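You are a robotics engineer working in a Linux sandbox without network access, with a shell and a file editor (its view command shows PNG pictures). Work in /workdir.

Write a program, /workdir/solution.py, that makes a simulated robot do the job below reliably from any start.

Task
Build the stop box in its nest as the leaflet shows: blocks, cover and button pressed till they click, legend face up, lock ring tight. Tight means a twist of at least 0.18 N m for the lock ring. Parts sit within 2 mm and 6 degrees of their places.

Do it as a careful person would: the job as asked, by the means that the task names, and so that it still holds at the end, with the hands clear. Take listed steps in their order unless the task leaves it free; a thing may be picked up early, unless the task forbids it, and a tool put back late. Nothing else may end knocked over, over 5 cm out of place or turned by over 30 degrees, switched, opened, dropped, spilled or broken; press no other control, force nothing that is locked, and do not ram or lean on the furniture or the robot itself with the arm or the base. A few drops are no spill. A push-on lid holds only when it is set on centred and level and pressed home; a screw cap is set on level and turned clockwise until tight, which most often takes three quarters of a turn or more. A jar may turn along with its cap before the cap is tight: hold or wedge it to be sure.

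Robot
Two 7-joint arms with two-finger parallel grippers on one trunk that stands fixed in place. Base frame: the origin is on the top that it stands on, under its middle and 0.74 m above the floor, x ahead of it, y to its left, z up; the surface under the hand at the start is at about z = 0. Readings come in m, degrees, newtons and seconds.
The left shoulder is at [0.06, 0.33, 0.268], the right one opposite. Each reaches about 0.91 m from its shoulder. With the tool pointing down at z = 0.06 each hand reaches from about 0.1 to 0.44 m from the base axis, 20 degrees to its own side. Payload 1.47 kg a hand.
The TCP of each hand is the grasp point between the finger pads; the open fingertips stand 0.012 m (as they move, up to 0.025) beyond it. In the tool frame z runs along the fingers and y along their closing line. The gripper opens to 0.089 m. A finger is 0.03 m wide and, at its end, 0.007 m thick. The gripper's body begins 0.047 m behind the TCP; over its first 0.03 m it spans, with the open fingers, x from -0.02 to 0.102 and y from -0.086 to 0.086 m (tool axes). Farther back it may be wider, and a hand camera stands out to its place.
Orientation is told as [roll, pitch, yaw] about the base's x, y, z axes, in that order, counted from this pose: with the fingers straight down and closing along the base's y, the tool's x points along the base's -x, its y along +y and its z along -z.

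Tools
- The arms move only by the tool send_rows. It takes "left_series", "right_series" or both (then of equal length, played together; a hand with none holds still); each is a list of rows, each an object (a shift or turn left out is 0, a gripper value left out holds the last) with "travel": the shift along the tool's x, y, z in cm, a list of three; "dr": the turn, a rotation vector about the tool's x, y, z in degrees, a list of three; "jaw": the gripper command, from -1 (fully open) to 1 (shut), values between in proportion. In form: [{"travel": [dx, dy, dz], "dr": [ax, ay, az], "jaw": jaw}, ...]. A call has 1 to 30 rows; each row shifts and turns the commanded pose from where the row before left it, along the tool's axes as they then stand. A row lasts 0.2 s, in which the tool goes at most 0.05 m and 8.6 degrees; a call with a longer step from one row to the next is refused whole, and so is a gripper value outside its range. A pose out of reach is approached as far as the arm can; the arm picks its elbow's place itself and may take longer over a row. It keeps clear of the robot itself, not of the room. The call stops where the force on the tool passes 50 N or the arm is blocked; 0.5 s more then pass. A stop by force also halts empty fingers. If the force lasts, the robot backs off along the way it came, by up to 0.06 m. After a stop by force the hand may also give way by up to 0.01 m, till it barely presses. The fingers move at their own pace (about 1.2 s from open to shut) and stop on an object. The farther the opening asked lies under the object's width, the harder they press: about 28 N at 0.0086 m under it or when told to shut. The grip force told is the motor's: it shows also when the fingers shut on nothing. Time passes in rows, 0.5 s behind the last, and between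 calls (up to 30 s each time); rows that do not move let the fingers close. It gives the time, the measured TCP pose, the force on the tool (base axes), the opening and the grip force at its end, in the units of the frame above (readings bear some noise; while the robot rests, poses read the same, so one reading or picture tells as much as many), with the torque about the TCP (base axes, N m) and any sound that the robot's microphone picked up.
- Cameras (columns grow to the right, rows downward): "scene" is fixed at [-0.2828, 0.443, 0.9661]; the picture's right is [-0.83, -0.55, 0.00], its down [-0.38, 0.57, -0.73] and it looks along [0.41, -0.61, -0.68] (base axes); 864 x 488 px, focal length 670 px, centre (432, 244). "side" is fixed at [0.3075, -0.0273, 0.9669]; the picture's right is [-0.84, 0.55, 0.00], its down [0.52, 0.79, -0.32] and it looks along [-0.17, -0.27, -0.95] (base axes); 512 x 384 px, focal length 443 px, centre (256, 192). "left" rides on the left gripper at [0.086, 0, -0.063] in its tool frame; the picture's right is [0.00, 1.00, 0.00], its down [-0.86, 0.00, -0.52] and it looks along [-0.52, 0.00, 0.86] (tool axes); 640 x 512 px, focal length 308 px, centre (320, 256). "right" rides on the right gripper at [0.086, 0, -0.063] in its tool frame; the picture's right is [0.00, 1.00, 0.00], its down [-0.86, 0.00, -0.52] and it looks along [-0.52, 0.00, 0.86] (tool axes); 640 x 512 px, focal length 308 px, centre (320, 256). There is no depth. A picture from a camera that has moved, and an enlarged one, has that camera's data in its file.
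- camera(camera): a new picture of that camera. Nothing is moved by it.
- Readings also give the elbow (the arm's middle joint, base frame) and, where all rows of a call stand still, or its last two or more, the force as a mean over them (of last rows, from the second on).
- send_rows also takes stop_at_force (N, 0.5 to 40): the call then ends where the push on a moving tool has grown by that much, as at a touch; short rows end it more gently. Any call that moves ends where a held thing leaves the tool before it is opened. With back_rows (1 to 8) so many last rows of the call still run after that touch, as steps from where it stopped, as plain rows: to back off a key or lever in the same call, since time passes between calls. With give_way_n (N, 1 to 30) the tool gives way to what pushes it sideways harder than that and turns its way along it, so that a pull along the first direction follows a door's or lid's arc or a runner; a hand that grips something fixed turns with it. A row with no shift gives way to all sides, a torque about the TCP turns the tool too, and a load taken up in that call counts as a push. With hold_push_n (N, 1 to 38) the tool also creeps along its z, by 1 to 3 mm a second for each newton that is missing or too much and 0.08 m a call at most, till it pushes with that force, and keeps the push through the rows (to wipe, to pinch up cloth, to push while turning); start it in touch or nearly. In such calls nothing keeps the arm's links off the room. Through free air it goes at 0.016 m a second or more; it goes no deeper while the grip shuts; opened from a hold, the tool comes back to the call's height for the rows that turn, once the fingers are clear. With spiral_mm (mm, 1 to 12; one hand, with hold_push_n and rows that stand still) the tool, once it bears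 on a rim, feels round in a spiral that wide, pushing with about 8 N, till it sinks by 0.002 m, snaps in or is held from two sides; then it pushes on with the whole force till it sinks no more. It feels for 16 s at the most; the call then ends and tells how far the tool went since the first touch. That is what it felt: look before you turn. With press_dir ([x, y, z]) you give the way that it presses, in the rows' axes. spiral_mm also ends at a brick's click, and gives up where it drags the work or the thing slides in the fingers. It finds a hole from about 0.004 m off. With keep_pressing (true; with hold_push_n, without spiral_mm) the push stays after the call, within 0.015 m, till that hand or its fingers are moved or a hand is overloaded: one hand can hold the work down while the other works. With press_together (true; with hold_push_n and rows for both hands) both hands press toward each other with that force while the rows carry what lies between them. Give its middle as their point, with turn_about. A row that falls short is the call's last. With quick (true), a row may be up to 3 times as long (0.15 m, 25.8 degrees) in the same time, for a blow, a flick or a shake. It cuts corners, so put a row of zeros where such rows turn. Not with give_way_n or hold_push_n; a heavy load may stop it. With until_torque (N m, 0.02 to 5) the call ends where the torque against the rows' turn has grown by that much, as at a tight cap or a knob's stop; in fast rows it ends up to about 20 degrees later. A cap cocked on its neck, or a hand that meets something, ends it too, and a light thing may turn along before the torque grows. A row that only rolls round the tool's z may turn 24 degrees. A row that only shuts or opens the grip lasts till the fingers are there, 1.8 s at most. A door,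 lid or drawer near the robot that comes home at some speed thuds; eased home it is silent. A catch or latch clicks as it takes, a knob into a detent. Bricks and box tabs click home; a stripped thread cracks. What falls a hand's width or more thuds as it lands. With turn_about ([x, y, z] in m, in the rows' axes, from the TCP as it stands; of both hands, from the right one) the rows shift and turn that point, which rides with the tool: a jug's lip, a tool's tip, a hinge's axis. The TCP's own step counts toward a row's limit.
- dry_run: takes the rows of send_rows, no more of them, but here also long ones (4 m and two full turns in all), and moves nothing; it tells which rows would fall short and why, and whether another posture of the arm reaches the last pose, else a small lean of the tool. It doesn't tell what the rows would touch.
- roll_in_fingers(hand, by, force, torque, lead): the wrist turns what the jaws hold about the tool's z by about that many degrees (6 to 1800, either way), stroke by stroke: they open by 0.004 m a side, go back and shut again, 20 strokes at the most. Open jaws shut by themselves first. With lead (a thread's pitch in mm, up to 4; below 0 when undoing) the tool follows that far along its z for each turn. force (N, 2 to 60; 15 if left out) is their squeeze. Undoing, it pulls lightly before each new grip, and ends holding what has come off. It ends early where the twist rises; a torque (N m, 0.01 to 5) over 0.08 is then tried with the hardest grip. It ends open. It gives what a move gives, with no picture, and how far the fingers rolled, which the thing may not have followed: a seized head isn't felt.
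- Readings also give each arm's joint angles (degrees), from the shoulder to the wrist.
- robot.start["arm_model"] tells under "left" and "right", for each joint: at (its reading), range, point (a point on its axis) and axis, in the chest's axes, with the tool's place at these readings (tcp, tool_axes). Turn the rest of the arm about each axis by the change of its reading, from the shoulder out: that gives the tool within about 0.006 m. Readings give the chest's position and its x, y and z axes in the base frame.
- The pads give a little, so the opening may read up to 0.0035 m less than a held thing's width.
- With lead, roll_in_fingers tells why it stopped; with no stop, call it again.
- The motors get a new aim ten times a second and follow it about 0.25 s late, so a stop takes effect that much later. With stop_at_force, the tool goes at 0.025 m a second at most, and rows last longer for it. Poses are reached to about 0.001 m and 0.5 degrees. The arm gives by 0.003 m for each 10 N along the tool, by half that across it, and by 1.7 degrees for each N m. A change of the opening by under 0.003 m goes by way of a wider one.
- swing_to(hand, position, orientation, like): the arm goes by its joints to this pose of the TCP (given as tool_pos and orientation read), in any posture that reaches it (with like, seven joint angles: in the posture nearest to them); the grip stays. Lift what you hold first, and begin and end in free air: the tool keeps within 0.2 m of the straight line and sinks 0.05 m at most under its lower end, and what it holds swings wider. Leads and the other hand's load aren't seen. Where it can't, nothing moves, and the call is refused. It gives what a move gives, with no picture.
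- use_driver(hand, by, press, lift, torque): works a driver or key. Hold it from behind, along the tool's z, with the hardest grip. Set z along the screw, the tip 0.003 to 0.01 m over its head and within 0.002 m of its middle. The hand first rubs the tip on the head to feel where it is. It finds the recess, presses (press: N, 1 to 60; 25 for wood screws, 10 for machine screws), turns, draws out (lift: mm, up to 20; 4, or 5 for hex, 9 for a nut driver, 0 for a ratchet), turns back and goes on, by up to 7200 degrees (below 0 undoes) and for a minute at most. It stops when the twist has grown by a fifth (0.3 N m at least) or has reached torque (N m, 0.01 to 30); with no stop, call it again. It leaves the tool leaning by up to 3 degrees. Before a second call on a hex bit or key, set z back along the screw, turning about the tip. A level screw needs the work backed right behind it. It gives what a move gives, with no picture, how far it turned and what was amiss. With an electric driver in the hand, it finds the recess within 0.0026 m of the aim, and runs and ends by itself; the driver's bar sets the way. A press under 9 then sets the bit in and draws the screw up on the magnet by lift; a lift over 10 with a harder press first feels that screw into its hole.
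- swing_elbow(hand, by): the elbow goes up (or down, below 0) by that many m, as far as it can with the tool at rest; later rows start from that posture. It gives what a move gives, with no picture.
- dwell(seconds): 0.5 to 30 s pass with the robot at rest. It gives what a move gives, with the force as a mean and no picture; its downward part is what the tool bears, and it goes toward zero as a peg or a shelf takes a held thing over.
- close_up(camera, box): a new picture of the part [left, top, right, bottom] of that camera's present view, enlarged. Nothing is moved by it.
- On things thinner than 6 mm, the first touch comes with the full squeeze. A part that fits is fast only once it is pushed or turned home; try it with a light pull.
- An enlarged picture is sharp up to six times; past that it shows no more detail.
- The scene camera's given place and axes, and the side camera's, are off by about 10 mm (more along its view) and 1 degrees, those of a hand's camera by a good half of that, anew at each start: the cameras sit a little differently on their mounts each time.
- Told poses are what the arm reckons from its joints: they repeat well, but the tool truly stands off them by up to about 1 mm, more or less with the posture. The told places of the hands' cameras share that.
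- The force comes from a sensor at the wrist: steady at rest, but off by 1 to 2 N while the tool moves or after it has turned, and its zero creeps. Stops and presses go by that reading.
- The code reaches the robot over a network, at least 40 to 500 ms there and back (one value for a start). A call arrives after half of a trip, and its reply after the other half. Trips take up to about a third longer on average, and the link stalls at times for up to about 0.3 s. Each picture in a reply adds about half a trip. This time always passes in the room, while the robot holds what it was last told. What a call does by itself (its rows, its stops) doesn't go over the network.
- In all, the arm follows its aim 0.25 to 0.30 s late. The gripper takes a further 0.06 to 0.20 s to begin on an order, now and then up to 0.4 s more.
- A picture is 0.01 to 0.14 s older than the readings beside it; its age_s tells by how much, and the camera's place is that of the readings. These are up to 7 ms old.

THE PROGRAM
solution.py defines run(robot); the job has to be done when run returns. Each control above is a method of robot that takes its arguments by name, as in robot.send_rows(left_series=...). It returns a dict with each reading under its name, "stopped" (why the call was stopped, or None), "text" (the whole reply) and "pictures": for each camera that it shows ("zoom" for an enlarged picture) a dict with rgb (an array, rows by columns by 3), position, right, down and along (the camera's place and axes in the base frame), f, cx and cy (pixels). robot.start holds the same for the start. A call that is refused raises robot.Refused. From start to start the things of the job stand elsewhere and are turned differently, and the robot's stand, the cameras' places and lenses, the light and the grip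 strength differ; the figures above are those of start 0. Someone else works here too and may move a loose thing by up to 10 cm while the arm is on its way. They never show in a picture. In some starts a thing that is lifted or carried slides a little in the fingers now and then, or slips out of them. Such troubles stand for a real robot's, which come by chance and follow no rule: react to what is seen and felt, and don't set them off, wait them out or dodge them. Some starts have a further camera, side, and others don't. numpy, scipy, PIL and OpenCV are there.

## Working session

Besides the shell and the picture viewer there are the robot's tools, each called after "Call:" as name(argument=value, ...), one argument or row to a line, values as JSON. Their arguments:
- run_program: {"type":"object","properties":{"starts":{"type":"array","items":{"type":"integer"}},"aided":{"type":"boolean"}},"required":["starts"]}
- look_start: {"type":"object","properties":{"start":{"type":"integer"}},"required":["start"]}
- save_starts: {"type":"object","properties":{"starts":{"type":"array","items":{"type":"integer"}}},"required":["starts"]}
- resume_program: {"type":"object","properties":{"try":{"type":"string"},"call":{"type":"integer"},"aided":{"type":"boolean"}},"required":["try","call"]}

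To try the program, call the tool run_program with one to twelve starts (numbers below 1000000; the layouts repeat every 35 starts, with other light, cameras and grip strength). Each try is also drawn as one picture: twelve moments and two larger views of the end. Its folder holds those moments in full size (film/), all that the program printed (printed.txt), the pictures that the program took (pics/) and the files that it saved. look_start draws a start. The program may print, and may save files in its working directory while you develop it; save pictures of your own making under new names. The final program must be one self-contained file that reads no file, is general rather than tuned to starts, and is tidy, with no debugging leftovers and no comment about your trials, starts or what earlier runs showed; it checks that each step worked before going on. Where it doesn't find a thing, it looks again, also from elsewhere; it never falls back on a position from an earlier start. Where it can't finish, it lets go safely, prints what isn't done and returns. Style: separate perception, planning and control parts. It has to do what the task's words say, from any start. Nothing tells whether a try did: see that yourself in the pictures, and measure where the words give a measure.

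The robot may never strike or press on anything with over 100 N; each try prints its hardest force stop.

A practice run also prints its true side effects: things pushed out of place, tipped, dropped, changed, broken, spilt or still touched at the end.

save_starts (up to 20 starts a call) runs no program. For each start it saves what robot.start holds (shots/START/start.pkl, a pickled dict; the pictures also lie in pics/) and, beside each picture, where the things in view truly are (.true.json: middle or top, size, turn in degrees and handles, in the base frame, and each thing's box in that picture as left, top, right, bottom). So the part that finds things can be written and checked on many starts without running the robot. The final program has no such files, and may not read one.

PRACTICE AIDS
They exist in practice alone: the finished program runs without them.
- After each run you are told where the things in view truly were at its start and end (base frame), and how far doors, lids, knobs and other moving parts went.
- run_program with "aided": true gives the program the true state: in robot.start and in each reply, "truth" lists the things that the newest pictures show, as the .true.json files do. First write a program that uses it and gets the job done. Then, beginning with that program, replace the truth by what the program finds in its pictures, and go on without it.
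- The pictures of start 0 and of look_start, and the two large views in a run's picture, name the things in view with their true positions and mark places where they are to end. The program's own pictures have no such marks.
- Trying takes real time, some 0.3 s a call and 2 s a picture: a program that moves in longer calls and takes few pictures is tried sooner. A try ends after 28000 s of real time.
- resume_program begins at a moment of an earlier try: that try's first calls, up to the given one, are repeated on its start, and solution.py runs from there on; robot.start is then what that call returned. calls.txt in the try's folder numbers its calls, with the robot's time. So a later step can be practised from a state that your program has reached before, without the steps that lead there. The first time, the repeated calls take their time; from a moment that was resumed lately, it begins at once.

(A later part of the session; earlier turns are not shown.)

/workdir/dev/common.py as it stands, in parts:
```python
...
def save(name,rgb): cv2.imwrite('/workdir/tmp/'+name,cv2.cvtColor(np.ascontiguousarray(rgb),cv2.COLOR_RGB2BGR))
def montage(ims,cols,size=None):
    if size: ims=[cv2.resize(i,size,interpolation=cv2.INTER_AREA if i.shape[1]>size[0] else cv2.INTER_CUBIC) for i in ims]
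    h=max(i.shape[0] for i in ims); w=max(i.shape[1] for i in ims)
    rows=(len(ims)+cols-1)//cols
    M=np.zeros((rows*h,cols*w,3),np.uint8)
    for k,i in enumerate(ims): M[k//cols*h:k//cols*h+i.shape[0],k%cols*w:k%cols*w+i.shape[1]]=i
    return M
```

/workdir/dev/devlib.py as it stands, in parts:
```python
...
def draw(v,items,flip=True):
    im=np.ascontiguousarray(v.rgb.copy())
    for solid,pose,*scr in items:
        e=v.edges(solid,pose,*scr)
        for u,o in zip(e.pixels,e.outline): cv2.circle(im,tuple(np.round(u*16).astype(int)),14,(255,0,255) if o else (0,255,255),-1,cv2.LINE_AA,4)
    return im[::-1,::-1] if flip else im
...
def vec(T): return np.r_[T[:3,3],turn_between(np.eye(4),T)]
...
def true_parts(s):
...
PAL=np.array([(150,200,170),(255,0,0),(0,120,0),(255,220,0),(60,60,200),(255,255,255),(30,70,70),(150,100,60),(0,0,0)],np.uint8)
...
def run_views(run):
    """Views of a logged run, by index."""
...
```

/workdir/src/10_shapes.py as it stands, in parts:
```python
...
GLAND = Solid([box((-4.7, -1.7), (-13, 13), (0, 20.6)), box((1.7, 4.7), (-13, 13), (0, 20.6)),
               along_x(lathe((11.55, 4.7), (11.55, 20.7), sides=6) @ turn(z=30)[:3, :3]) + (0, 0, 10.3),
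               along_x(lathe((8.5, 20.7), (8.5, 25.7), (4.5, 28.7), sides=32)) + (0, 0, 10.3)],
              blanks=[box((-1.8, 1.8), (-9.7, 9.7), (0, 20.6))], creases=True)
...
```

```bash
cd /workdir; cut -c1-220 runs/027_start0/log.txt | tail -n 130
```

```text
    315.5 r send_ 1 [ 283.2 -366.2   97.7 -117.3] F [-0.2 -0.1  0.2] tz 0.0 gap 44.5 0.0 J [-50  44 172  79]
    317.9 r send_ 9 [ 283.2 -366.6   97.6   99. ] F [0.1 0.1 0.1] tz 0.01 gap 44.5 0.0 J [ -41   -4  174 -106]
    318.7 r send_ 1 [ 283.4 -366.6   97.7   98.7] F [ 0.2  0.2 -0.1] tz 0.0 gap 44.5 0.0 J [ -41   -4  174 -106]
    320.4 r send_ 1 [ 283.4 -366.6   97.7   98.6] F [0.  0.3 0. ] tz 0.0 gap 32.8 11.0 J [ -41   -4  174 -106]
    324.0 r send_ 9 [ 283.1 -365.9   97.  -117.4] F [0.5 0.8 0.4] tz 0.01 gap 32.8 10.9 J [-50  44 172  79]
    325.0 r send_ 1 [ 282.9 -366.2   96.8 -117.4] F [-0.2 -0.2  0.4] tz 0.0 gap 43.9 0.0 J [-50  44 172  79]
    327.4 r send_ 9 [ 283.2 -366.4   96.9   99. ] F [ 0.  -0.3  0.5] tz 0.01 gap 43.9 0.0 J [ -41   -3  174 -106]
    328.1 r send_ 1 [ 283.2 -366.5   96.9   98.6] F [0.  0.2 0.2] tz 0.01 gap 43.9 0.0 J [ -41   -3  174 -106]
    329.3 r send_ 1 [ 283.2 -366.5   96.9   98.6] F [0.  0.3 0.3] tz 0.01 gap 32.8 7.9 J [ -41   -3  174 -106]
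    332.5 r send_ 9 [ 283.1 -365.7   95.9 -117.2] F [0.2 0.3 0.2] tz 0.01 gap 32.8 8.4 J [-50  44 172  79]
    333.7 r send_ 1 [ 283.1 -365.9   95.8 -117.2] F [-0.1 -0.4  0.1] tz -0.01 gap 44.5 0.1 J [-50  44 172  79]
    336.1 r send_ 9 [ 283.  -366.5   95.8   98.9] F [ 0.  -0.3  0. ] tz 0.0 gap 44.5 0.0 J [ -40   -4  174 -106]
    336.9 r send_ 1 [ 283.  -366.4   95.8   98.8] F [ 0.2 -0.1 -0.1] tz 0.0 gap 44.5 0.1 J [ -40   -4  174 -106]
    338.6 r send_ 1 [ 283.  -366.4   95.8   98.8] F [ 0.4 -0.1  0. ] tz 0.0 gap 32.8 10.5 J [ -40   -4  174 -106]
    342.2 r send_ 9 [ 283.1 -366.1   95.  -117.5] F [-1.8  2.4  1.8] tz 0.03 gap 32.8 11.0 J [-50  43 172  80]
    343.4 r send_ 1 [ 283.  -366.    94.9 -117.4] F [-0.7 -0.4  0.4] tz 0.0 gap 43.9 0.1 J [-50  43 172  80]
    345.8 r send_ 9 [ 282.8 -366.1   94.8   98.8] F [-0.5  0.5 -0.3] tz 0.01 gap 43.9 0.0 J [ -40   -3  174 -106]
    346.6 r send_ 1 [ 282.9 -366.2   94.9   98.5] F [-0.5  0.1 -0.2] tz 0.01 gap 43.9 0.0 J [ -40   -3  174 -106]
    348.3 r send_ 1 [ 283.  -366.2   95.    98.5] F [-0.3  0.1  0.1] tz 0.02 gap 32.8 11.7 J [ -40   -3  174 -106]
    350.7 r send_ 9 [ 283.2 -366.    94.2 -117.6] F [-0.4  0.2  0.4] tz 0.0 gap 32.8 11.3 J [-50  44 172  80]
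    351.9 r send_ 1 [ 283.2 -366.    94.2 -117.5] F [-0.1 -0.2  0.2] tz -0.01 gap 44.5 0.0 J [-50  44 172  80]
    354.3 r send_ 9 [ 283.1 -366.4   94.    98.9] F [-0.1 -0.2  0.2] tz 0.0 gap 44.5 0.0 J [ -40   -4  175 -106]
    355.1 r send_ 1 [ 283.1 -366.5   94.    98.5] F [-0.1 -0.1 -0.1] tz -0.01 gap 44.5 0.2 J [ -40   -4  175 -106]
    356.8 r send_ 1 [ 283.1 -366.4   94.1   98.6] F [-0.2  0.1  0.3] tz 0.0 gap 32.8 10.6 J [ -40   -4  175 -106]
    359.6 r send_ 9 [ 283.3 -365.9   93.4 -117.4] F [-0.1  0.7  0.3] tz 0.02 gap 32.8 10.9 J [-49  44 172  80]
    360.8 r send_ 1 [ 282.9 -366.2   93.3 -117.3] F [ 0.  -0.1  0.3] tz 0.0 gap 44.5 0.0 J [-50  44 172  79]
    363.1 r send_ 9 [ 282.9 -366.2   93.    99. ] F [0. 0. 0.] tz -0.01 gap 44.5 0.0 J [ -40   -4  175 -106]
    363.9 r send_ 1 [ 283.  -366.3   93.1   98.7] F [0.1 0.  0.1] tz -0.01 gap 44.5 0.0 J [ -40   -3  175 -106]
    365.5 r send_ 1 [ 283.1 -366.2   93.2   98.7] F [ 0.2 -0.1  0.3] tz 0.0 gap 32.8 8.0 J [ -40   -3  175 -106]
    368.2 r send_ 9 [ 283.1 -365.9   92.2 -117.6] F [-0.5  0.   0.2] tz 0.01 gap 32.8 7.7 J [-49  44 173  80]
    369.4 r send_ 1 [ 283.  -365.8   92.1 -117.3] F [-0.3 -0.3  0. ] tz -0.01 gap 43.9 0.1 J [-49  44 173  80]
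    371.8 r send_ 9 [ 283.2 -366.3   91.8   99. ] F [-0.1 -0.4  0.1] tz 0.01 gap 43.9 0.1 J [ -40   -2  175 -107]
    372.6 r send_ 1 [ 283.4 -366.4   91.9   98.7] F [-0.2  0.  -0.3] tz 0.01 gap 43.9 0.1 J [ -39   -2  175 -107]
    373.8 r send_ 1 [ 283.3 -366.3   91.9   98.7] F [-0.5  0.1 -0.1] tz -0.01 gap 32.8 8.2 J [ -39   -2  175 -107]
    377.4 r send_ 9 [ 283.4 -365.9   91.2 -117.3] F [0.2 0.7 0.2] tz 0.03 gap 32.8 9.0 J [-49  44 172  79]
    378.6 r send_ 1 [ 283.3 -366.    91.2 -117.3] F [ 0.1 -0.2  0.1] tz 0.01 gap 44.5 0.1 J [-49  44 172  79]
    381.0 r send_ 9 [ 283.2 -366.6   91.5   99.1] F [ 0.3 -0.1  0.2] tz -0.01 gap 44.5 0.0 J [ -40   -2  175 -107]
    381.8 r send_ 1 [ 283.1 -366.5   91.4   98.8] F [0.2 0.2 0.2] tz 0.0 gap 44.5 0.0 J [ -40   -2  175 -107]
    383.3 r send_ 1 [ 283.2 -366.4   92.4   98.8] F [-0.1  0.2  0.3] tz -0.01 gap 32.8 10.5 J [ -40   -2  175 -107]
    384.1 r send_ 9 [ 283.4 -366.2   92.5   95.8] F [ 0.3 -0.8  0.1] tz -0.12 gap 32.8 11.0 J [ -40   -2  175 -104] stopped in row 2 (right hand): the torque grew by the amount asked; the commanded pose is now the measur
    385.5 r send_ 1 [ 283.4 -366.3   92.4   95.8] F [ 0.2 -0.2  0.1] tz 0.01 gap 44.5 0.0 J [ -40   -2  175 -104]
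    386.7 r send_ 3 [ 283.  -366.3  150.6   95.7] F [ 0.4 -0.6  0.2] tz -0.01 gap 44.5 0.1 J [ -49   -2  169 -104]
    389.6 r swing 0 [ 283.2 -366.9  149.7   -9.4] F [ 0.4  0.5 -0.1] tz 0.0 gap 44.5 0.1 J [-49  -3 169   2]
    390.6 r send_ 2 [ 283.2 -366.5  116.8   -9.3] F [ 0.2  0.6 -0.3] tz 0.01 gap 44.5 0.1 J [-44  -4 172   2]
    392.2 r send_ 5 [ 282.5 -366.5   92.5   -9.3] F [ 0.2 -0.1  0.4] tz 0.01 gap 44.5 0.1 J [-40  -4 175   2]
    393.4 r send_ 1 [ 282.5 -366.5   91.6   -9.3] F [-0.3  0.2  0.2] tz -0.02 gap 32.8 27.6 J [-40  -4 175   2]
    394.9 r send_ 30 [ 282.6 -366.    91.6  -12.7] F [-0.3  0.   0.1] tz 0.03 gap 32.8 27.8 J [-40  -3 175   5] stopped in row 3 (right hand): the torque grew by the amount asked; the commanded pose is now the measured o
    396.1 r send_ 1 [ 282.7 -366.    91.6  -12.7] F [ 0.  -0.1  0.2] tz 0.0 gap 43.9 0.0 J [-40  -3 175   5]
tighten 0.01 0.03 0.0
    397.3 r send_ 3 [ 281.7 -365.9  150.2  -12.7] F [ 0.2 -0.2 -0.1] tz 0.0 gap 43.9 0.1 J [-49  -3 169   6]
    400.3 r swing 0 [ 282.7 -365.9  149.8   98.6] F [ 0.  -1.1  0.2] tz 0.02 gap 43.9 0.0 J [ -49   -3  169 -106]
    401.3 r send_ 2 [ 283.3 -366.1  117.1   98.5] F [-0.3 -0.9  0.5] tz 0.0 gap 43.9 0.0 J [ -44   -3  172 -105]
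    402.9 r send_ 5 [ 283.  -366.4   92.1   98.5] F [ 0.4 -0.3 -0.2] tz 0.0 gap 43.9 0.0 J [ -40   -4  175 -105]
    404.1 r send_ 1 [ 283.1 -366.4   91.9   98.5] F [ 1.   0.2 -0.2] tz 0.01 gap 32.8 8.4 J [ -40   -4  175 -105]
    404.9 r send_ 9 [ 283.3 -366.4   92.2   94.7] F [0.  0.2 1.2] tz -0.11 gap 32.8 9.9 J [ -40   -3  175 -101] stopped in row 2 (right hand): the torque grew by the amount asked; the commanded pose is now the measured o
    406.5 r send_ 1 [ 283.3 -366.4   92.2   94.7] F [0.1 0.2 0. ] tz -0.02 gap 44.5 0.0 J [ -40   -3  175 -101]
    407.7 r send_ 3 [ 282.8 -365.9  149.7   94.6] F [ 0.1 -0.1  0.2] tz -0.02 gap 44.5 0.1 J [ -49   -3  169 -101]
    410.5 r swing 0 [ 282.8 -366.   149.5   -9.5] F [0.4 0.8 0.2] tz -0.02 gap 44.5 0.1 J [-49  -3 169   2]
    411.6 r send_ 2 [ 283.1 -366.6  117.3   -9.4] F [0.5 0.6 0.2] tz 0.0 gap 44.5 0.1 J [-44  -3 172   2]
    413.2 r send_ 5 [ 282.8 -366.5   91.6   -9.4] F [0.5 0.2 0.1] tz 0.01 gap 44.5 0.0 J [-40  -3 175   2]
    414.6 r send_ 1 [ 282.8 -366.4   91.8   -9.4] F [1.  1.1 0.7] tz 0.0 gap 32.8 27.1 J [-40  -3 175   2]
    415.7 r send_ 30 [ 282.4 -366.    91.8  -11. ] F [-0.5  0.1 -0.1] tz -0.04 gap 32.8 28.0 J [-40  -3 175   4] stopped in row 3 (right hand): the torque grew by the amount asked; the commanded pose is now the measured 
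    416.9 r send_ 1 [ 282.5 -366.    91.8  -11. ] F [-0.3  0.1 -0.1] tz -0.01 gap 43.9 0.0 J [-40  -3 175   4]
tighten 0.01 -0.04 -0.01
    418.1 r send_ 3 [ 281.8 -366.1  150.1  -11. ] F [-0.1  0.  -0.4] tz 0.0 gap 43.9 0.2 J [-49  -2 169   4]
    421.1 r swing 0 [ 282.7 -366.1  149.9   98.6] F [-0.6 -0.3  0.1] tz 0.0 gap 43.9 0.0 J [ -49   -2  169 -106]
    422.1 r send_ 2 [ 283.3 -366.5  117.1   98.5] F [-0.5 -0.9  0.1] tz -0.01 gap 43.9 0.2 J [ -44   -3  172 -106]
    423.7 r send_ 5 [ 283.7 -366.3   91.9   98.6] F [-0.1  0.1  0.6] tz 0.0 gap 43.9 0.0 J [ -39   -3  175 -106]
    424.9 r send_ 1 [ 283.7 -366.2   91.9   98.5] F [-0.6  0.   0.6] tz -0.01 gap 32.8 8.9 J [ -39   -3  175 -106]
    425.7 r send_ 9 [ 283.6 -366.4   92.    95.7] F [ 0.1 -0.1  0.2] tz -0.15 gap 32.8 9.4 J [ -39   -4  175 -102] stopped in row 2 (right hand): the torque grew by the amount asked; the commanded pose is now the measure
    426.9 r send_ 1 [ 283.6 -366.4   92.    95.7] F [0.1 0.2 0.1] tz 0.0 gap 44.5 0.1 J [ -39   -4  175 -102]
    428.1 r send_ 3 [ 282.6 -366.3  150.    95.8] F [0.6 0.1 0.2] tz 0.0 gap 44.5 0.0 J [ -49   -2  169 -103]
    431.0 r swing 0 [ 282.8 -366.4  149.8   -9.1] F [ 0.7  0.9 -0.6] tz 0.0 gap 44.5 0.2 J [-49  -4 169   2]
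    432.2 r send_ 2 [ 283.  -366.3  116.5   -9.3] F [ 0.7  0.5 -0.4] tz 0.01 gap 44.5 0.0 J [-44  -4 172   3]
    433.8 r send_ 5 [ 283.3 -366.8   91.4   -9.3] F [-0.3  0.3  0.1] tz -0.01 gap 44.5 0.0 J [-39  -4 175   2]
    435.2 r send_ 1 [ 283.5 -366.6   91.7   -9.3] F [0.8 1.6 0.6] tz 0.0 gap 32.8 27.9 J [-40  -4 175   2]
    436.2 r send_ 30 [ 283.3 -366.3   91.6  -10.3] F [-0.1 -0.2  0.3] tz -0.06 gap 32.8 27.6 J [-40  -4 175   3] stopped in row 3 (right hand): the torque grew by the amount asked; the commanded pose is now the measured 
    437.4 r send_ 1 [ 283.3 -366.4   91.6  -10.3] F [0.2 0.1 0. ] tz 0.0 gap 43.9 0.1 J [-40  -4 175   3]
tighten -0.01 -0.06 0.0
    438.7 r send_ 3 [ 283.  -366.   150.4  -10.3] F [ 0.1 -0.4  0.1] tz 0.01 gap 43.9 0.0 J [-49  -3 169   4]
    441.6 r swing 0 [ 283.5 -366.3  150.1   98.8] F [-0.7 -1.4  0.3] tz -0.02 gap 43.9 0.0 J [ -49   -2  169 -106]
    442.6 r send_ 2 [ 283.1 -366.4  117.1   98.8] F [-0.6 -1.4  0.3] tz -0.01 gap 43.9 0.1 J [ -44   -3  172 -106]
    444.2 r send_ 5 [ 283.3 -366.3   92.3   98.8] F [-0.1  0.   0.1] tz 0.01 gap 43.9 0.1 J [ -40   -3  175 -106]
    445.4 r send_ 1 [ 283.1 -366.2   92.3   98.8] F [0.6 0.3 0.2] tz -0.01 gap 32.8 8.4 J [ -40   -3  175 -106]
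    446.2 r send_ 9 [ 283.4 -366.2   92.1   97.2] F [ 0.3 -0.4 -0.4] tz -0.08 gap 32.8 8.9 J [ -40   -4  175 -104] stopped in row 2 (right hand): the torque grew by the amount asked; the commanded pose is now the measure
    447.4 r send_ 1 [ 283.4 -366.2   92.1   97.7] F [-0.1 -0.1 -0.3] tz 0.01 gap 43.9 0.0 J [ -40   -4  175 -104]
    448.7 r send_ 3 [ 282.8 -366.   150.4   97.8] F [-0.1 -0.2  0. ] tz 0.0 gap 43.9 0.0 J [ -49   -4  169 -104]
    451.5 r swing 0 [ 282.7 -366.3  149.8   -9.3] F [ 0.6  0.7 -0.6] tz 0.01 gap 43.9 0.1 J [-49  -4 169   3]
    452.6 r send_ 2 [ 283.1 -366.9  117.    -9.3] F [ 0.5  0.8 -0.3] tz 0.02 gap 43.9 0.1 J [-44  -4 172   2]
    454.1 r send_ 5 [ 283.4 -365.9   92.1   -9.2] F [-0.2  0.3  0. ] tz -0.01 gap 43.9 0.0 J [-40  -4 175   3]
    455.3 r send_ 1 [ 283.5 -365.8   92.2   -9.2] F [0.5 1.1 0.6] tz -0.02 gap 32.8 27.4 J [-40  -4 175   3]
    456.4 r send_ 30 [ 283.  -365.7   92.3  -10.8] F [0.  0.4 0.3] tz -0.01 gap 32.8 27.9 J [-40  -4 175   4] stopped in row 3 (right hand): the torque grew by the amount asked; the commanded pose is now the measured one
    457.6 r send_ 1 [ 283.  -365.7   92.3  -10.5] F [ 0.1  0.2 -0.3] tz 0.01 gap 43.9 0.1 J [-40  -4 175   4]
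tighten -0.01 -0.01 0.01
    458.8 r send_ 3 [ 282.4 -365.9  150.1  -10.6] F [ 0.   0.  -0.1] tz 0.0 gap 43.9 0.0 J [-49  -3 169   4]
    461.7 r swing 0 [ 282.7 -366.4  149.8   98.7] F [-0.2 -0.6  0. ] tz 0.01 gap 43.9 0.0 J [ -49   -2  169 -106]
    462.8 r send_ 2 [ 282.5 -366.3  117.    98.6] F [-0.3 -0.7 -0.2] tz -0.01 gap 43.9 0.0 J [ -45   -3  172 -106]
    464.4 r send_ 5 [ 283.1 -366.4   92.2   98.6] F [ 0.  -0.1  0.3] tz 0.01 gap 43.9 0.1 J [ -40   -3  175 -106]
    465.6 r send_ 1 [ 283.  -366.4   92.2   98.6] F [-0.3  0.   0.2] tz 0.0 gap 32.8 8.7 J [ -40   -3  175 -106]
    466.4 r send_ 9 [ 283.3 -366.2   92.5   94.5] F [0.1 0.4 0.9] tz -0.16 gap 32.8 10.5 J [ -40   -3  175 -102] stopped in row 2 (right hand): the torque grew by the amount asked; the commanded pose is now the measured 
    467.6 r send_ 1 [ 283.2 -366.2   92.5   94.5] F [0.  0.1 0.1] tz 0.0 gap 44.5 0.1 J [ -40   -3  175 -102]
    468.9 r send_ 3 [ 282.6 -365.9  149.9   94.5] F [ 0.1  0.1 -0.2] tz 0.0 gap 44.5 0.1 J [ -49   -2  169 -102]
    471.7 r swing 0 [ 282.8 -366.2  150.2   -9.2] F [ 0.5  0.9 -0.3] tz 0.0 gap 44.5 0.1 J [-49  -3 169   2]
    472.7 r send_ 2 [ 283.2 -366.2  117.3   -9.1] F [0.7 0.7 0.2] tz 0.0 gap 44.5 0.0 J [-44  -4 172   2]
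    474.3 r send_ 5 [ 283.  -366.6   92.4   -9.1] F [0.1 0.2 0.1] tz 0.0 gap 44.5 0.0 J [-40  -4 175   2]
    475.7 r send_ 1 [ 283.1 -366.4   92.3   -9.1] F [1.1 1.1 0.5] tz 0.01 gap 32.8 28.1 J [-40  -4 175   2]
    476.7 r send_ 30 [ 282.7 -366.1   92.2  -10.3] F [-0.4  0.   0.3] tz -0.02 gap 32.8 27.2 J [-40  -3 175   3] stopped in row 3 (right hand): the torque grew by the amount asked; the commanded pose is now the measured 
    477.9 r send_ 1 [ 282.7 -366.1   92.2  -10.3] F [-0.1 -0.1  0. ] tz 0.01 gap 43.9 0.0 J [-40  -3 175   3]
tighten 0.0 -0.02 0.01
    479.1 r send_ 3 [ 282.7 -365.8  149.8  -10.3] F [ 0.1 -0.3  0. ] tz -0.01 gap 43.9 0.0 J [-49  -3 169   3]
    482.0 r swing 0 [ 283.5 -366.7  149.8   98.6] F [-0.3 -1.   0.1] tz -0.01 gap 43.9 0.0 J [ -49   -2  169 -106]
    483.1 r send_ 2 [ 283.2 -366.5  116.7   98.5] F [-0.4 -0.9  0. ] tz 0.0 gap 43.9 0.0 J [ -44   -3  172 -106]
    484.7 r send_ 5 [ 283.4 -366.7   92.1   98.5] F [-0.2  0.1 -0.2] tz 0.01 gap 43.9 0.1 J [ -40   -3  175 -105]
    485.9 r send_ 1 [ 283.3 -366.7   92.1   98.5] F [-0.4 -0.1 -0.2] tz 0.01 gap 32.8 9.0 J [ -40   -3  175 -105]
    486.7 r send_ 9 [ 283.5 -366.7   92.5   95.5] F [-0.5  0.3  1.2] tz -0.14 gap 32.8 9.1 J [ -40   -3  175 -102] stopped in row 2 (right hand): the torque grew by the amount asked; the commanded pose is now the measure
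    487.9 r send_ 1 [ 283.5 -366.8   92.5   95.8] F [-0.1  0.1  0.5] tz -0.01 gap 44.5 0.1 J [ -40   -3  175 -103]
    489.2 r send_ 3 [ 283.  -366.4  149.4   95.8] F [ 0.3  0.1 -0.3] tz 0.0 gap 44.5 0.2 J [ -49   -3  169 -102]
    492.0 r swing 0 [ 283.  -366.5  149.9   -9.2] F [0.6 0.9 0.3] tz 0.0 gap 44.5 0.1 J [-49  -4 169   3]
    493.1 r send_ 2 [ 283.3 -366.4  117.3   -9.3] F [0.6 0.9 0.2] tz 0.0 gap 44.5 0.1 J [-44  -4 172   3]
    494.6 r send_ 5 [ 283.2 -366.3   91.9   -9.3] F [0.2 0.  0.2] tz -0.01 gap 44.5 0.0 J [-40  -4 175   3]
    496.0 r send_ 1 [ 283.4 -366.1   92.1   -9.3] F [0.5 1.1 0.6] tz -0.01 gap 32.8 27.6 J [-40  -4 175   3]
    497.0 r send_ 30 [ 282.9 -366.1   92.2  -10.2] F [ 0.4 -0.1  0.2] tz -0.04 gap 32.8 27.9 J [-40  -4 175   3] stopped in row 3 (right hand): the torque grew by the amount asked; the commanded pose is now the measured 
    498.2 r send_ 1 [ 283.  -366.1   92.2  -10.2] F [ 0.2 -0.2  0.2] tz 0.0 gap 43.9 0.1 J [-40  -4 175   3]
tighten -0.01 -0.04 0.0
    499.5 r send_ 3 [ 282.5 -366.1  149.6  -10.2] F [ 0.1 -0.1 -0.4] tz -0.01 gap 43.9 0.0 J [-49  -3 169   3]
    502.4 r swing 0 [ 282.7 -366.2  150.4   98.6] F [-0.1 -0.6  0.1] tz 0.0 gap 43.9 0.0 J [ -49   -2  169 -106]
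    503.4 r send_ 2 [ 282.9 -366.2  117.5   98.5] F [ 0.  -0.9  0.3] tz 0.0 gap 43.9 0.0 J [ -44   -3  172 -106]
    505.0 r send_ 5 [ 282.7 -366.3   91.9   98.5] F [-0.3  0.2  0.1] tz 0.0 gap 43.9 0.0 J [ -40   -3  175 -105]
    507.0 r send_ 7 [ 282.4 -366.4  259.9   98.5] F [-0.2  0.3  0. ] tz 0.0 gap 43.9 0.0 J [ -53   -2  152 -106]
real time 398
```

```bash
cd /workdir; grep -v '^    ' runs/027_start0/log.txt | grep -v '^view' | cut -c1-200 | head -n 110
```

```text
calibrate 0.950657894736842 [ 283.84 -365.88    0.    -90.07] (array([-2.26,  4.32,  0.14, -0.23, -0.01, -0.12, -5.7 ,  2.99, -0.07, -0.46, -0.22, -0.08]), [np.float32(27.7686), np.float32(116.2507), 
calibrate 0.8741708351457156 [ 283.7  -365.92    0.    -89.99] (array([-2.05,  3.3 ,  0.54, -0.39, -0.04, -0.2 ,  0.04, -0.14,  0.07, -0.35, -0.34, -0.08]), [np.float32(196.01962), np.float32(514.0413
thing red block [ 423.37 -381.37    0.    117.  ] 0.91
thing green block [ 385.9 -246.6    0.    72. ] 0.9
thing red block [218.64 -98.5    0.    72.  ] 0.83
thing gland [ 193.01  -40.26    0.   -159.  ] 0.84
thing cover [ 197.1  -573.66    0.     66.  ] 0.89
thing legend [310.37 -60.19  16.     0.  ] 0.86
thing ring [ 348.43 -152.17    0.      0.  ] 0.62
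thing button [ 166.31 -234.03    0.      0.  ] 0.92
STEP red block
GRASP red block right [ 423.37 -381.37    0.    117.  ] tilt 0 12 False
settle red block 0.84 [-2.  0.]
fit red block [ 0.97  0.76  0.   -0.   -0.    0.77] 1.0
truth red block err [ 0.34 -0.61  0.  ] yaw -0.2 tilt 0 lean 0.0 [0.0, 0.044]
GRASP red block right [ 416. -464.    0. -120.] tilt 0 34 True
settle red block 0.91 [0. 0.]
fit red block [ 0.34  0.24  0.   -0.   -0.    0.33] 1.0
truth red block err [ 0.34 -0.76  0.  ] yaw 0.3 tilt 0 lean 0.0 [0.0, 0.044]
fit red block [-0.25  0.24 -0.05  0.34  0.34  0.03] 0.83
fit rim [-0.29  0.1   0.   -0.   -0.   -0.03] 1.0
truth red block err [-0.12  0.12 -0.44] yaw -0.2 tilt 0 lean 0.4 [0.057, 0.102]
insert (0, 0) short by 0.9
truth red block err [ 0.41 -0.62  0.  ] yaw -0.0 tilt 0 lean 0.0 [0.01, 0.054]
fit red block [ 0.26 -0.84  1.26  0.   -0.   -0.03] 0.92
STEP green block
GRASP green block right [ 385.9 -246.6    0.    72. ] tilt 0 34 True
settle green block 0.89 [-1.  0.]
fit green block [-0.13 -0.61  0.   -0.   -0.   -1.35] 0.98
truth green block err [ 0.76 -0.21  0.  ] yaw -0.3 tilt 0 lean 0.0 [0.0, 0.044]
fit green block [ 0.7   0.33 -0.49 -0.17 -0.06  0.17] 0.83
fit rim [ 0.08 -0.46  0.    0.   -0.    0.07] 1.0
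truth green block err [ 0.17 -0.49  1.32] yaw -0.0 tilt 0 lean 0.2 [0.057, 0.102]
insert (0, 0) short by 1.2
truth green block err [ 0.48 -1.28  0.  ] yaw 0.0 tilt 0 lean 0.0 [0.01, 0.054]
fit green block [-0.18 -0.41  1.59 -0.   -0.   -0.02] 0.79
STEP red block
GRASP red block right [218.64 -98.5    0.    72.  ] tilt 0 34 True
settle red block 0.93 [ 1. -2.]
fit red block [-0.04  0.16  0.    0.   -0.   -0.99] 1.0
truth red block err [ 0.6  -0.34  0.  ] yaw 0.0 tilt 0 lean 0.0 [0.0, 0.044]
fit red block [ 0.69  0.26 -1.06 -0.   -0.18  0.01] 0.82
fit rim [-0.01 -0.    0.   -0.    0.   -0.08] 1.0
truth red block err [-0.07 -1.32  1.03] yaw 0.3 tilt 0 lean 0.3 [0.058, 0.102]
insert (0, 0) short by 1.3
truth red block err [ 0.46 -1.48  0.  ] yaw -0.0 tilt 0 lean 0.0 [0.01, 0.054]
fit red block [-0.05 -0.13  1.42 -0.   -0.    0.17] 0.75
STEP gland
GRASP gland right [ 193.01  -40.26    0.   -159.  ] tilt 0 23.1 True
settle gland 0.91 [-4.24  0.58]
fit gland [-0.85 -0.16  0.    0.    0.   -1.08] 0.98
fit gland [ 0.4   0.32 -0.    0.   -0.   -2.06] 0.25
truth gland err [0.96 0.28 0.3 ] yaw -0.1 tilt 0 lean 0.0 [0.0, 0.021]
fit gland [ 0.01  0.3  -0.54  0.07  0.14  0.16] 0.83
fit rim [ 0.39 -0.29  0.   -0.    0.   -0.02] 1.0
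truth gland err [ 0.78 -0.75  0.59] yaw -0.3 tilt 0 lean 0.3 [0.059, 0.079]
insert (0, 0) short by 19.3
insert (np.float64(0.6), np.float64(0.0)) short by 22.3
insert (np.float64(-0.6), np.float64(7.347880794884119e-17)) short by 19.3
insert (np.float64(0.30000000000000004), np.float64(0.5196152422706631)) short by 21.0
insert (np.float64(-0.30000000000000027), np.float64(-0.519615242270663)) short by 19.9
insert (np.float64(-0.2999999999999999), np.float64(0.5196152422706632)) short by 19.5
insert (np.float64(0.30000000000000004), np.float64(-0.5196152422706631)) short by 20.7
insert (np.float64(1.2), np.float64(0.0)) short by 22.2
insert (np.float64(-1.2), np.float64(1.4695761589768238e-16)) short by 1.1
truth gland err [-0.19 -1.07 -0.2 ] yaw -0.1 tilt 2 lean 0.0 [0.014, 0.036]
fit gland [ 0.42  0.95  0.48  0.    0.   -0.06] 0.61
STEP cover
GRASP cover right [ 197.1  -573.66    0.     66.  ] tilt 0 68 True
settle cover 0.85 [1. 0.]
fit cover [-0.29  0.47  0.   -0.   -0.   -0.64] 0.67
truth cover err [-0.19 -1.19  2.5 ] yaw 0.4 tilt 0 lean 0.0 [0.0, 0.061]
fit cover [ 0.74  0.32 -2.01  0.   -0.09  0.03] 0.72
fit rim [-0.4   0.05  0.    0.   -0.    0.05] 0.79
truth cover err [ 0.15 -1.04  4.22] yaw -0.2 tilt 0 lean 0.2 [0.059, 0.121]
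insert (0, 0) short by 2.0
truth cover err [ 0.46 -1.52  2.5 ] yaw -0.0 tilt 0 lean 0.0 [0.029, 0.09]
fit cover [-0.61  0.29  1.14 -0.   -0.   -0.28] 0.78
STEP legend
GRASP legend right [310.37 -60.19  16.     0.  ] tilt 0 58 True
settle legend 0.83 [-1.  0.]
fit legend [-0.33  0.26  0.   -0.   -0.    0.  ] 0.64
truth legend err [ 1.04  0.07 -0.5 ] yaw 90.0 tilt 0 lean 0.0 [0.016, 0.019]
fit legend [-0.53  0.36 -0.41 -0.11 -0.51  0.  ] 0.98
fit cover [-0.36  0.11  0.    0.   -0.   -0.18] 0.64
truth legend err [ 0.63 -0.76 -0.04] yaw -179.8 tilt 0 lean 0.5 [0.096, 0.099]
insert (0, 0) short by 4.3
truth legend err [ 0.1  -1.42 -0.5 ] yaw 179.8 tilt 0 lean 0.0 [0.062, 0.065]
fit legend [0.09 0.04 0.77 0.   0.   0.  ] 0.84
STEP ring
GRASP ring right [ 348.43 -152.17    0.      0.  ] tilt 0 32.8 True
settle ring 0.8 [-1.  1.]
fit ring [-0.94 -0.74 -0.    0.   -0.   -0.  ] 0.97
truth ring err [ 0.48  0.1  -0.  ] yaw -32.0 tilt 0 lean 0.0 [0.0, 0.01]
fit ring [-0.68  0.32 -0.44  0.08  0.46  0.02] 0.9
fit cover [-0.1  -0.    0.   -0.    0.    0.07] 0.77
truth ring err [-0.6  -0.55 -0.21] yaw 12.9 tilt 0 lean 0.5 [0.099, 0.109]
insert (0, 0) short by 0.1
tighten 0.01 0.03 0.0
tighten 0.01 -0.04 -0.01
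tighten -0.01 -0.06 0.0
tighten -0.01 -0.01 0.01
tighten 0.0 -0.02 0.01
tighten -0.01 -0.04 0.0
real time 398
```

```bash
cd /workdir; grep -n 'STEP gland' runs/027_start5/log.txt; awk '/STEP gland/{f=1} f' runs/027_start5/log.txt | cut -c1-200 | head -n 60
```

```text
127:STEP gland
STEP gland
GRASP gland right [ 159.17 -155.32    0.   -147.  ] tilt 15 26 False
    151.1 r send_ 3 [ 232.  -388.8  149.7  -89.9] F [0.2 0.  0. ] tz 0.0 gap 44.1 0.0 J [-77 -37 172 105]
    153.7 r swing 0 [ 157.7 -155.8  150.    33.1] F [0.  0.5 0.5] tz 0.03 gap 44.1 0.1 J [-39   1 162  18]
    155.3 r send_ 3 [ 157.9 -156.    85.3   33.1] F [0.1 0.4 0.3] tz 0.02 gap 44.1 0.0 J [-30   2 168  17]
view 19
settle gland 0.71 [-2.51  2.79]
fit gland [-0.68 -0.35 -0.   -0.    0.   -0.88] 0.35
fit gland [-0.27  0.21  0.    0.    0.   -6.04] 0.25
    157.4 r send_ 3 [ 157.9 -156.5  149.7   33.1] F [0.1 0.4 0.2] tz 0.01 gap 44.1 0.0 J [-40   2 162  18]
    158.9 r send_ 1 [ 157.9 -156.5  149.9   33.1] F [-0.2  0.1  0. ] tz 0.02 gap 88.8 0.1 J [-40   2 162  18]
    161.1 r swing 0 [ 250.1 -149.8  379.2   45. ] F [ 0.  -0.2  0.1] tz 0.0 gap 88.8 0.1 J [-58   1 141  -3]
view 20
    163.8 r swing 0 [ 359.  -229.8  380.     0.1] F [ 0.2  0.2 -0.1] tz 0.0 gap 88.8 0.0 J [-30   0 120  19]
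view 21
thing cover [ 286.39 -206.95    0.     72.  ] 0.89
thing legend [257.88 -59.95  16.     0.  ] 0.82
thing ring [ 363.65 -426.27    0.      0.  ] 0.71
thing button [ 192.89 -246.22    0.      0.  ] 0.92
thing gland [ 150.68 -169.72    0.     78.  ] 0.85
GRASP gland right [ 150.68 -169.72    0.     78.  ] tilt 0 23.1 True
    166.2 r send_ 1 [ 359.1 -229.8  379.9    0.1] F [0.  0.1 0.2] tz 0.01 gap 38.4 0.0 J [-30   0 120  19]
    168.9 r swing 0 [ 155.5 -149.1  149.8   77.9] F [0.  0.1 0.2] tz 0.02 gap 38.4 0.2 J [-56  -6 172 -12]
    170.7 r send_ 3 [ 155.1 -149.    82.3   77.9] F [0.2 0.2 0.4] tz -0.01 gap 38.4 0.0 J [-45  -6 179 -12]
view 22
settle gland 0.78 [-2.  2.]
fit gland [-1.89 -1.68  0.   -0.    0.    6.02] 0.87
fit gland [-1.38 -0.01  0.   -0.    0.    1.29] 0.45
truth gland err [0.28 0.34 0.3 ] yaw 0.0 tilt 0 lean 0.0 [0.0, 0.021]
GRASP gland right [ 148.03 -169.6     0.     84.02] tilt 15 26 False
    172.8 r send_ 3 [ 154.8 -149.5  149.8   77.9] F [-0.3  0.   0.4] tz 0.0 gap 38.4 0.0 J [-56  -5 172 -12]
    174.0 r send_ 1 [ 154.8 -149.4  150.    77.9] F [0.1 0.  0.1] tz 0.0 gap 44.4 0.1 J [-56  -5 172 -12]
    175.2 r swing 0 [ 148.  -171.6  149.4   84.1] F [0.  0.5 0.3] tz -0.01 gap 44.4 0.0 J [-44   1 165 -16]
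    176.8 r send_ 3 [ 148.1 -171.3   85.4   84. ] F [-0.2  0.2  0.4] tz 0.02 gap 44.4 0.0 J [-34   2 171 -15]
view 23
settle gland 0.82 [1.38 7.08]
fit gland [-0.49 -2.34  0.   -0.   -0.   -5.33] 0.38
fit gland [-1.2  -1.45  0.   -0.   -0.    2.62] 0.3
    179.2 r send_ 3 [ 148.2 -171.6  150.1   84. ] F [-0.1  0.3  0.1] tz 0.0 gap 44.4 0.0 J [-44   2 165 -17]
    180.9 r send_ 1 [ 148.2 -171.6  150.    84. ] F [-0.1  0.2  0.2] tz 0.01 gap 88.8 0.1 J [-44   2 165 -17]
    183.1 r swing 0 [ 249.7 -150.1  379.1   45.1] F [0.4 0.2 0.1] tz 0.0 gap 88.8 0.0 J [-58   1 141  -3]
view 24
    185.8 r swing 0 [ 358.8 -229.8  380.2   -0.1] F [-0.3  0.1  0.6] tz 0.0 gap 88.8 0.0 J [-30   0 120  19]
view 25
thing cover [ 286.39 -206.95    0.     72.  ] 0.89
thing legend [257.88 -59.95  16.     0.  ] 0.82
thing ring [ 363.65 -426.27    0.      0.  ] 0.71
thing button [ 192.89 -246.22    0.      0.  ] 0.92
thing gland [ 150.98 -169.83    0.     81.  ] 0.85
GRASP gland right [ 150.98 -169.83    0.     81.  ] tilt 0 23.1 True
    188.2 r send_ 1 [ 358.8 -229.6  380.2   -0.1] F [0.2 0.1 0.2] tz 0.01 gap 38.4 0.0 J [-30   0 120  19]
    191.0 r swing 0 [ 154.5 -148.1  150.9   81.2] F [0.  0.2 0.2] tz 0.0 gap 38.4 0.0 J [-56  -6 172 -14]
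    192.6 r send_ 3 [ 154.7 -149.1   82.7   81.2] F [0.2 0.2 0.1] tz 0.0 gap 38.4 0.1 J [-45  -6 179 -15]
view 26
settle gland 0.77 [-2.23  5.26]
fit gland [-1.25 -0.87  0.    0.    0.    1.72] 0.34
fit gland [-1.23 -1.62  0.    0.    0.   -4.45] 0.26
    194.8 r send_ 3 [ 154.7 -148.4  150.3   81.2] F [0.1 0.  0.5] tz -0.01 gap 38.4 0.1 J [-56  -5 172 -15]
    196.6 r send_ 1 [ 154.3 -148.5  150.2   81.2] F [0.1 0.2 0.3] tz 0.0 gap 88.8 0.0 J [-56  -5 172 -15]
    198.2 r swing 0 [ 250.6 -149.7  380.9   45. ] F [0.6 0.1 0.3] tz 0.02 gap 88.8 0.0 J [-58   1 140  -3]
```

```bash
cd /workdir; awk '/STEP green/{f=1} f' runs/027_start9/log.txt | cut -c1-200 | head -n 40
```

```text
STEP green block
GRASP green block right [ 437.55 -173.05    0.      6.  ] tilt 0 34 True
    90.7 r send_ 3 [ 332.3 -355.4  150.4  -90.2] F [0. 0. 0.] tz 0.0 gap 44.0 0.0 J [-35   2 162  83]
    92.0 r send_ 1 [ 332.5 -355.3  150.3  -90.2] F [0.  0.2 0. ] tz 0.0 gap 48.0 0.0 J [-35   2 161  83]
    97.8 r swing 0 [ 430.9 -173.9  150.2 -174. ] F [ 0.2  0.4 -0.3] tz 0.08 gap 48.0 0.0 J [  -7   -2  138 -163]
    99.3 r send_ 2 [ 430.8 -174.1  109.7 -174.1] F [-0.3  0.3 -0.4] tz 0.09 gap 48.0 0.0 J [  -2   -2  141 -163]
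view 13
settle green block 0.89 [ 0. -1.]
fit green block [ 0.42 -0.26  0.   -0.    0.   -1.21] 1.0
truth green block err [-0.03 -0.31  0.  ] yaw -0.2 tilt 0 lean 0.0 [0.0, 0.044]
    101.3 r send_ 1 [ 431.3 -175.2  109.8 -172.3] F [-0.2  0.2  0.1] tz 0.09 gap 48.0 0.1 J [  -2   -2  141 -165]
    104.6 r send_ 12 [ 431.3 -175.6   54.4 -172.3] F [0.1 0.3 0. ] tz 0.0 gap 48.0 0.0 J [   6   -2  143 -165]
    106.2 r send_ 1 [ 431.4 -175.6   54.6 -172.3] F [ 0.  -0.1  0.4] tz 0.0 gap 33.9 28.2 J [   6   -2  143 -165]
    107.9 r send_ 4 [ 430.9 -175.1  109.4 -172.3] F [ 0.2  0.2 -0.4] tz -0.01 gap 33.9 28.4 J [  -2   -2  141 -165]
    109.2 r send_ 2 [ 430.7 -175.1  150.6 -172.2] F [ 0.3  0.1 -0.6] tz 0.01 gap 33.9 27.9 J [  -7   -1  138 -165]
    112.1 r swing 0 [ 414.7 -243.7  157.   108.4] F [0.2 0.1 0.3] tz -0.06 gap 0.0 22.0 J [-15   0 145 -95] heard: thud stopped (right hand): the held thing left the tool; the commanded pose is now th
SLIPPED green block
    113.5 r send_ 2 [ 414.8 -242.5  199.9  108.6] F [ 0.4  0.3 -0.1] tz -0.07 gap 0.0 22.3 J [-18   0 140 -95]
    115.7 r send_ 1 [ 414.9 -242.5  199.6  108.6] F [ 0.4  0.2 -0.2] tz -0.07 gap 88.8 0.1 J [-18   0 140 -95]
    119.0 r swing 0 [ 359.7 -230.3  380.2    0. ] F [0.1 0.4 0. ] tz -0.12 gap 88.8 0.0 J [-30   0 120  18]
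view 14
    121.0 r swing 0 [ 250.  -149.9  379.8   45.2] F [-0.1  0.5 -0.3] tz -0.12 gap 88.8 0.0 J [-58   1 141  -3]
view 15
    123.7 r swing 0 [ 299.7 -400.3  379.8   -9.9] F [0.1 0.3 0. ] tz -0.14 gap 88.8 0.0 J [-54  -1 136  -7]
view 16
thing red block [154.51   4.36   0.    54.  ] 0.78
thing gland [ 445.73  -72.96    0.   -120.  ] 0.74
thing cover [ 450.8 -284.     0.    24. ] 0.88
thing legend [357.35 -59.12  16.     0.  ] 0.83
thing ring [ 225.48 -450.14    0.      0.  ] 0.71
thing button [ 279.69 -191.85    0.      0.  ] 0.92
thing green block [ 459.93 -207.05    0.    105.  ] 0.58
STEP green block
GRASP green block right [ 459.93 -207.05    0.    105.  ] tilt 0 34 True
    126.1 r send_ 1 [ 299.9 -400.   380.    -9.8] F [ 0.3  0.7 -0.1] tz -0.15 gap 48.8 0.1 J [-54   0 136  -7]
    128.7 r swing 0 [ 458.1 -200.3  259.8  105.1] F [ 0.4  0.  -0.4] tz -0.07 gap 48.3 0.1 J [-11   2 123 -87]
    131.2 r send_ 7 [ 457.6 -200.3  109.4  104.9] F [0.3 0.1 0.2] tz -0.07 gap 48.3 0.0 J [  1   2 137 -87]
view 17
settle green block 0.73 [ 2. 10.]
fit green block [-1.21  1.17  0.   -0.   -0.   -6.1 ] 0.19
```

```bash
cd /workdir; cat dev/devlib.py; cat dev/common.py; ls runs/027_start5/pics | head -50
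```

```text
import glob
from common import *
np.set_printoptions(precision=2,suppress=True,linewidth=170)
for _f in sorted(glob.glob('/workdir/src/[0-9]*.py')): exec(compile(open(_f).read(),_f,'exec'))
def pic_tool(p):
    T=np.eye(4); u,_,vt=np.linalg.svd(np.column_stack([p['right'],p['down'],p['along']])); T[:3,:3]=u@vt; T[:3,3]=np.array(p['position'])*1000
    return T@inverse(CAMERA_MOUNT)
def draw(v,items,flip=True):
    im=np.ascontiguousarray(v.rgb.copy())
    for solid,pose,*scr in items:
        e=v.edges(solid,pose,*scr)
        for u,o in zip(e.pixels,e.outline): cv2.circle(im,tuple(np.round(u*16).astype(int)),14,(255,0,255) if o else (0,255,255),-1,cv2.LINE_AA,4)
    return im[::-1,::-1] if flip else im
class Cam(Camera):
    def __init__(s,m=None): Camera.__init__(s); s.mount=CAMERA_MOUNT if m is None else m
def LV(run,name,cam):
    d=pickle.load(open(f'/workdir/runs/{run}/{name}.pkl','rb')); return View(d,d['tool'],d['gap'],cam)
def things(run): return pickle.load(open(f'/workdir/runs/{run}/things.pkl','rb'))
def vec(T): return np.r_[T[:3,3],turn_between(np.eye(4),T)]
import os
RUN={int(p.split('start')[-1]):os.path.basename(p) for p in sorted(glob.glob('/workdir/runs/02[1-4]_start*'))}
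def has(run,n): return os.path.exists(f'/workdir/runs/{run}/{n}.pkl')
def tpose(t): return shift(t['centre'][0]*1000,t['centre'][1]*1000,0)@turn(z=t['yaw'])
BUNDLE=pickle.load(open('/workdir/dev/bundle.pkl','rb'))
def truecam(s):
    c=Cam(CAMERA_MOUNT@motion(BUNDLE[s][:6])); c.learn_colours([LV(RUN[s],n,c) for n in ('s2','s3','s5')]); return c
def true_parts(s):
    out=[]
    for t in things(RUN[s]):
        n=t['name']
        for key,name,solid in (('red contact','red block',BLOCK),('green contact','green block',BLOCK),('gland','gland',GLAND),('box cover','cover',COVER),('legend','legend',LEGEND),('lock ring','ring',RING),('mushroom','button',BUTTON),('box base','nest',NEST)):
            if key in n:
                T=tpose(t)
                if name=='gland': T=T@shift(-12,0,0)
                if name=='legend': T[2,3]=16
                if name=='cover': T[2,3]=0
                if not any(o[0]==name and distance(o[2],T)<8 for o in out): out.append((name,solid,T))
    return out
PAL=np.array([(150,200,170),(255,0,0),(0,120,0),(255,220,0),(60,60,200),(255,255,255),(30,70,70),(150,100,60),(0,0,0)],np.uint8)
def crop(v,pt,half=45,size=200,labels=True,items=()):
    c=v.project(np.array(pt,float)); o=c-half; k=size/(2*half)
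    M=np.array([[k,0,-k*o[0]],[0,k,-k*o[1]]])
    im=cv2.warpAffine(v.rgb,M,(size,size),flags=cv2.INTER_CUBIC)
    for S,T in items:
        for u in v.edges(S,T).pixels: cv2.circle(im,tuple(np.round((u-o)*k*16).astype(int)),12,(255,0,255),-1,cv2.LINE_AA,4)
    if not labels: return im[::-1,::-1]
    return np.vstack([im[::-1,::-1],cv2.warpAffine(PAL[v.colours],M,(size,size),flags=cv2.INTER_NEAREST)[::-1,::-1]])
def chains():
    d,_=load(0); chest=shift(*np.multiply(d['chest position'],1000)); chest[:3,:3]=np.transpose(d['chest axes'])
    return {side:Chain(d['arm_model'][side],chest) for side in ('right','left')}
def note(*a):
    if VERBOSE: print(*a)
VERBOSE=False
def run_views(run):
    """Views of a logged run, by index."""
    d=glob.glob(f'/workdir/runs/{run}*')[0]; V=pickle.load(open(d+'/views.pkl','rb'))
    files=[f for f in sorted(glob.glob(d+'/pics/*.png')) if not os.path.basename(f).startswith('000')]
    def get(i,mount=None):
        v=V[i]; cam=Cam(V[-1]['mount'] if mount is None and v['side']=='right' else mount)
        cam.table_tint,cam.contrast=next((x['tint'] for x in V[::-1] if x['side']==v['side']))
        w=View(dict(v,rgb=cv2.imread(files[i])[...,::-1].copy()),v['tool'],v['gap'],cam); w.info=v; return w
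    return V,get
import json,glob,pickle,sys,numpy as np,cv2
def load(s):
    d=pickle.load(open(f'/workdir/shots/{s}/start.pkl','rb'))
    th={}
    for f in glob.glob(f'/workdir/shots/{s}/pics/*.true.json'):
        for t in json.load(open(f))['things']:
            th[(t['name'],tuple(t['centre']))]=t
    return d,[th[k] for k in sorted(th)]
def save(name,rgb): cv2.imwrite('/workdir/tmp/'+name,cv2.cvtColor(np.ascontiguousarray(rgb),cv2.COLOR_RGB2BGR))
def montage(ims,cols,size=None):
    if size: ims=[cv2.resize(i,size,interpolation=cv2.INTER_AREA if i.shape[1]>size[0] else cv2.INTER_CUBIC) for i in ims]
    h=max(i.shape[0] for i in ims); w=max(i.shape[1] for i in ims)
    rows=(len(ims)+cols-1)//cols
    M=np.zeros((rows*h,cols*w,3),np.uint8)
    for k,i in enumerate(ims): M[k//cols*h:k//cols*h+i.shape[0],k%cols*w:k%cols*w+i.shape[1]]=i
    return M
000_left.json
000_left.png
000_right.json
000_right.png
000_scene.json
000_scene.png
000_side.json
000_side.png
006_right.json
006_right.png
009_right.json
009_right.png
011_right.json
011_right.png
013_right.json
013_right.png
016_right.json
016_right.png
018_right.json
018_right.png
021_zoom.json
021_zoom.png
023_zoom.json
023_zoom.png
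028_zoom.json
028_zoom.png
035_zoom.json
035_zoom.png
044_zoom.json
044_zoom.png
056_zoom.json
056_zoom.png
062_zoom.json
062_zoom.png
071_zoom.json
071_zoom.png
083_zoom.json
083_zoom.png
089_zoom.json
089_zoom.png
097_zoom.json
097_zoom.png
109_zoom.json
109_zoom.png
115_zoom.json
115_zoom.png
122_zoom.json
122_zoom.png
126_right.json
126_right.png
```

```bash
cd /workdir/dev; cat > g1.py <<'E'
from devlib import *
V,get=run_views('027_start5')
T=[t for n,s,t in true_parts(5) if n=='gland'][0]; print(vec(T))
ims=[]
for i in (19,22,23,26):
    v=get(i); ims.append(draw(v,[(GLAND,T)])); ims.append(PAL[v.colours][::-1,::-1])
save('a.png',montage(ims[::2]+ims[1::2],4,(400,320)))
E
python3 g1.py
```

```text
[ 147.75 -169.93    0.      0.      0.     84.  ]
```

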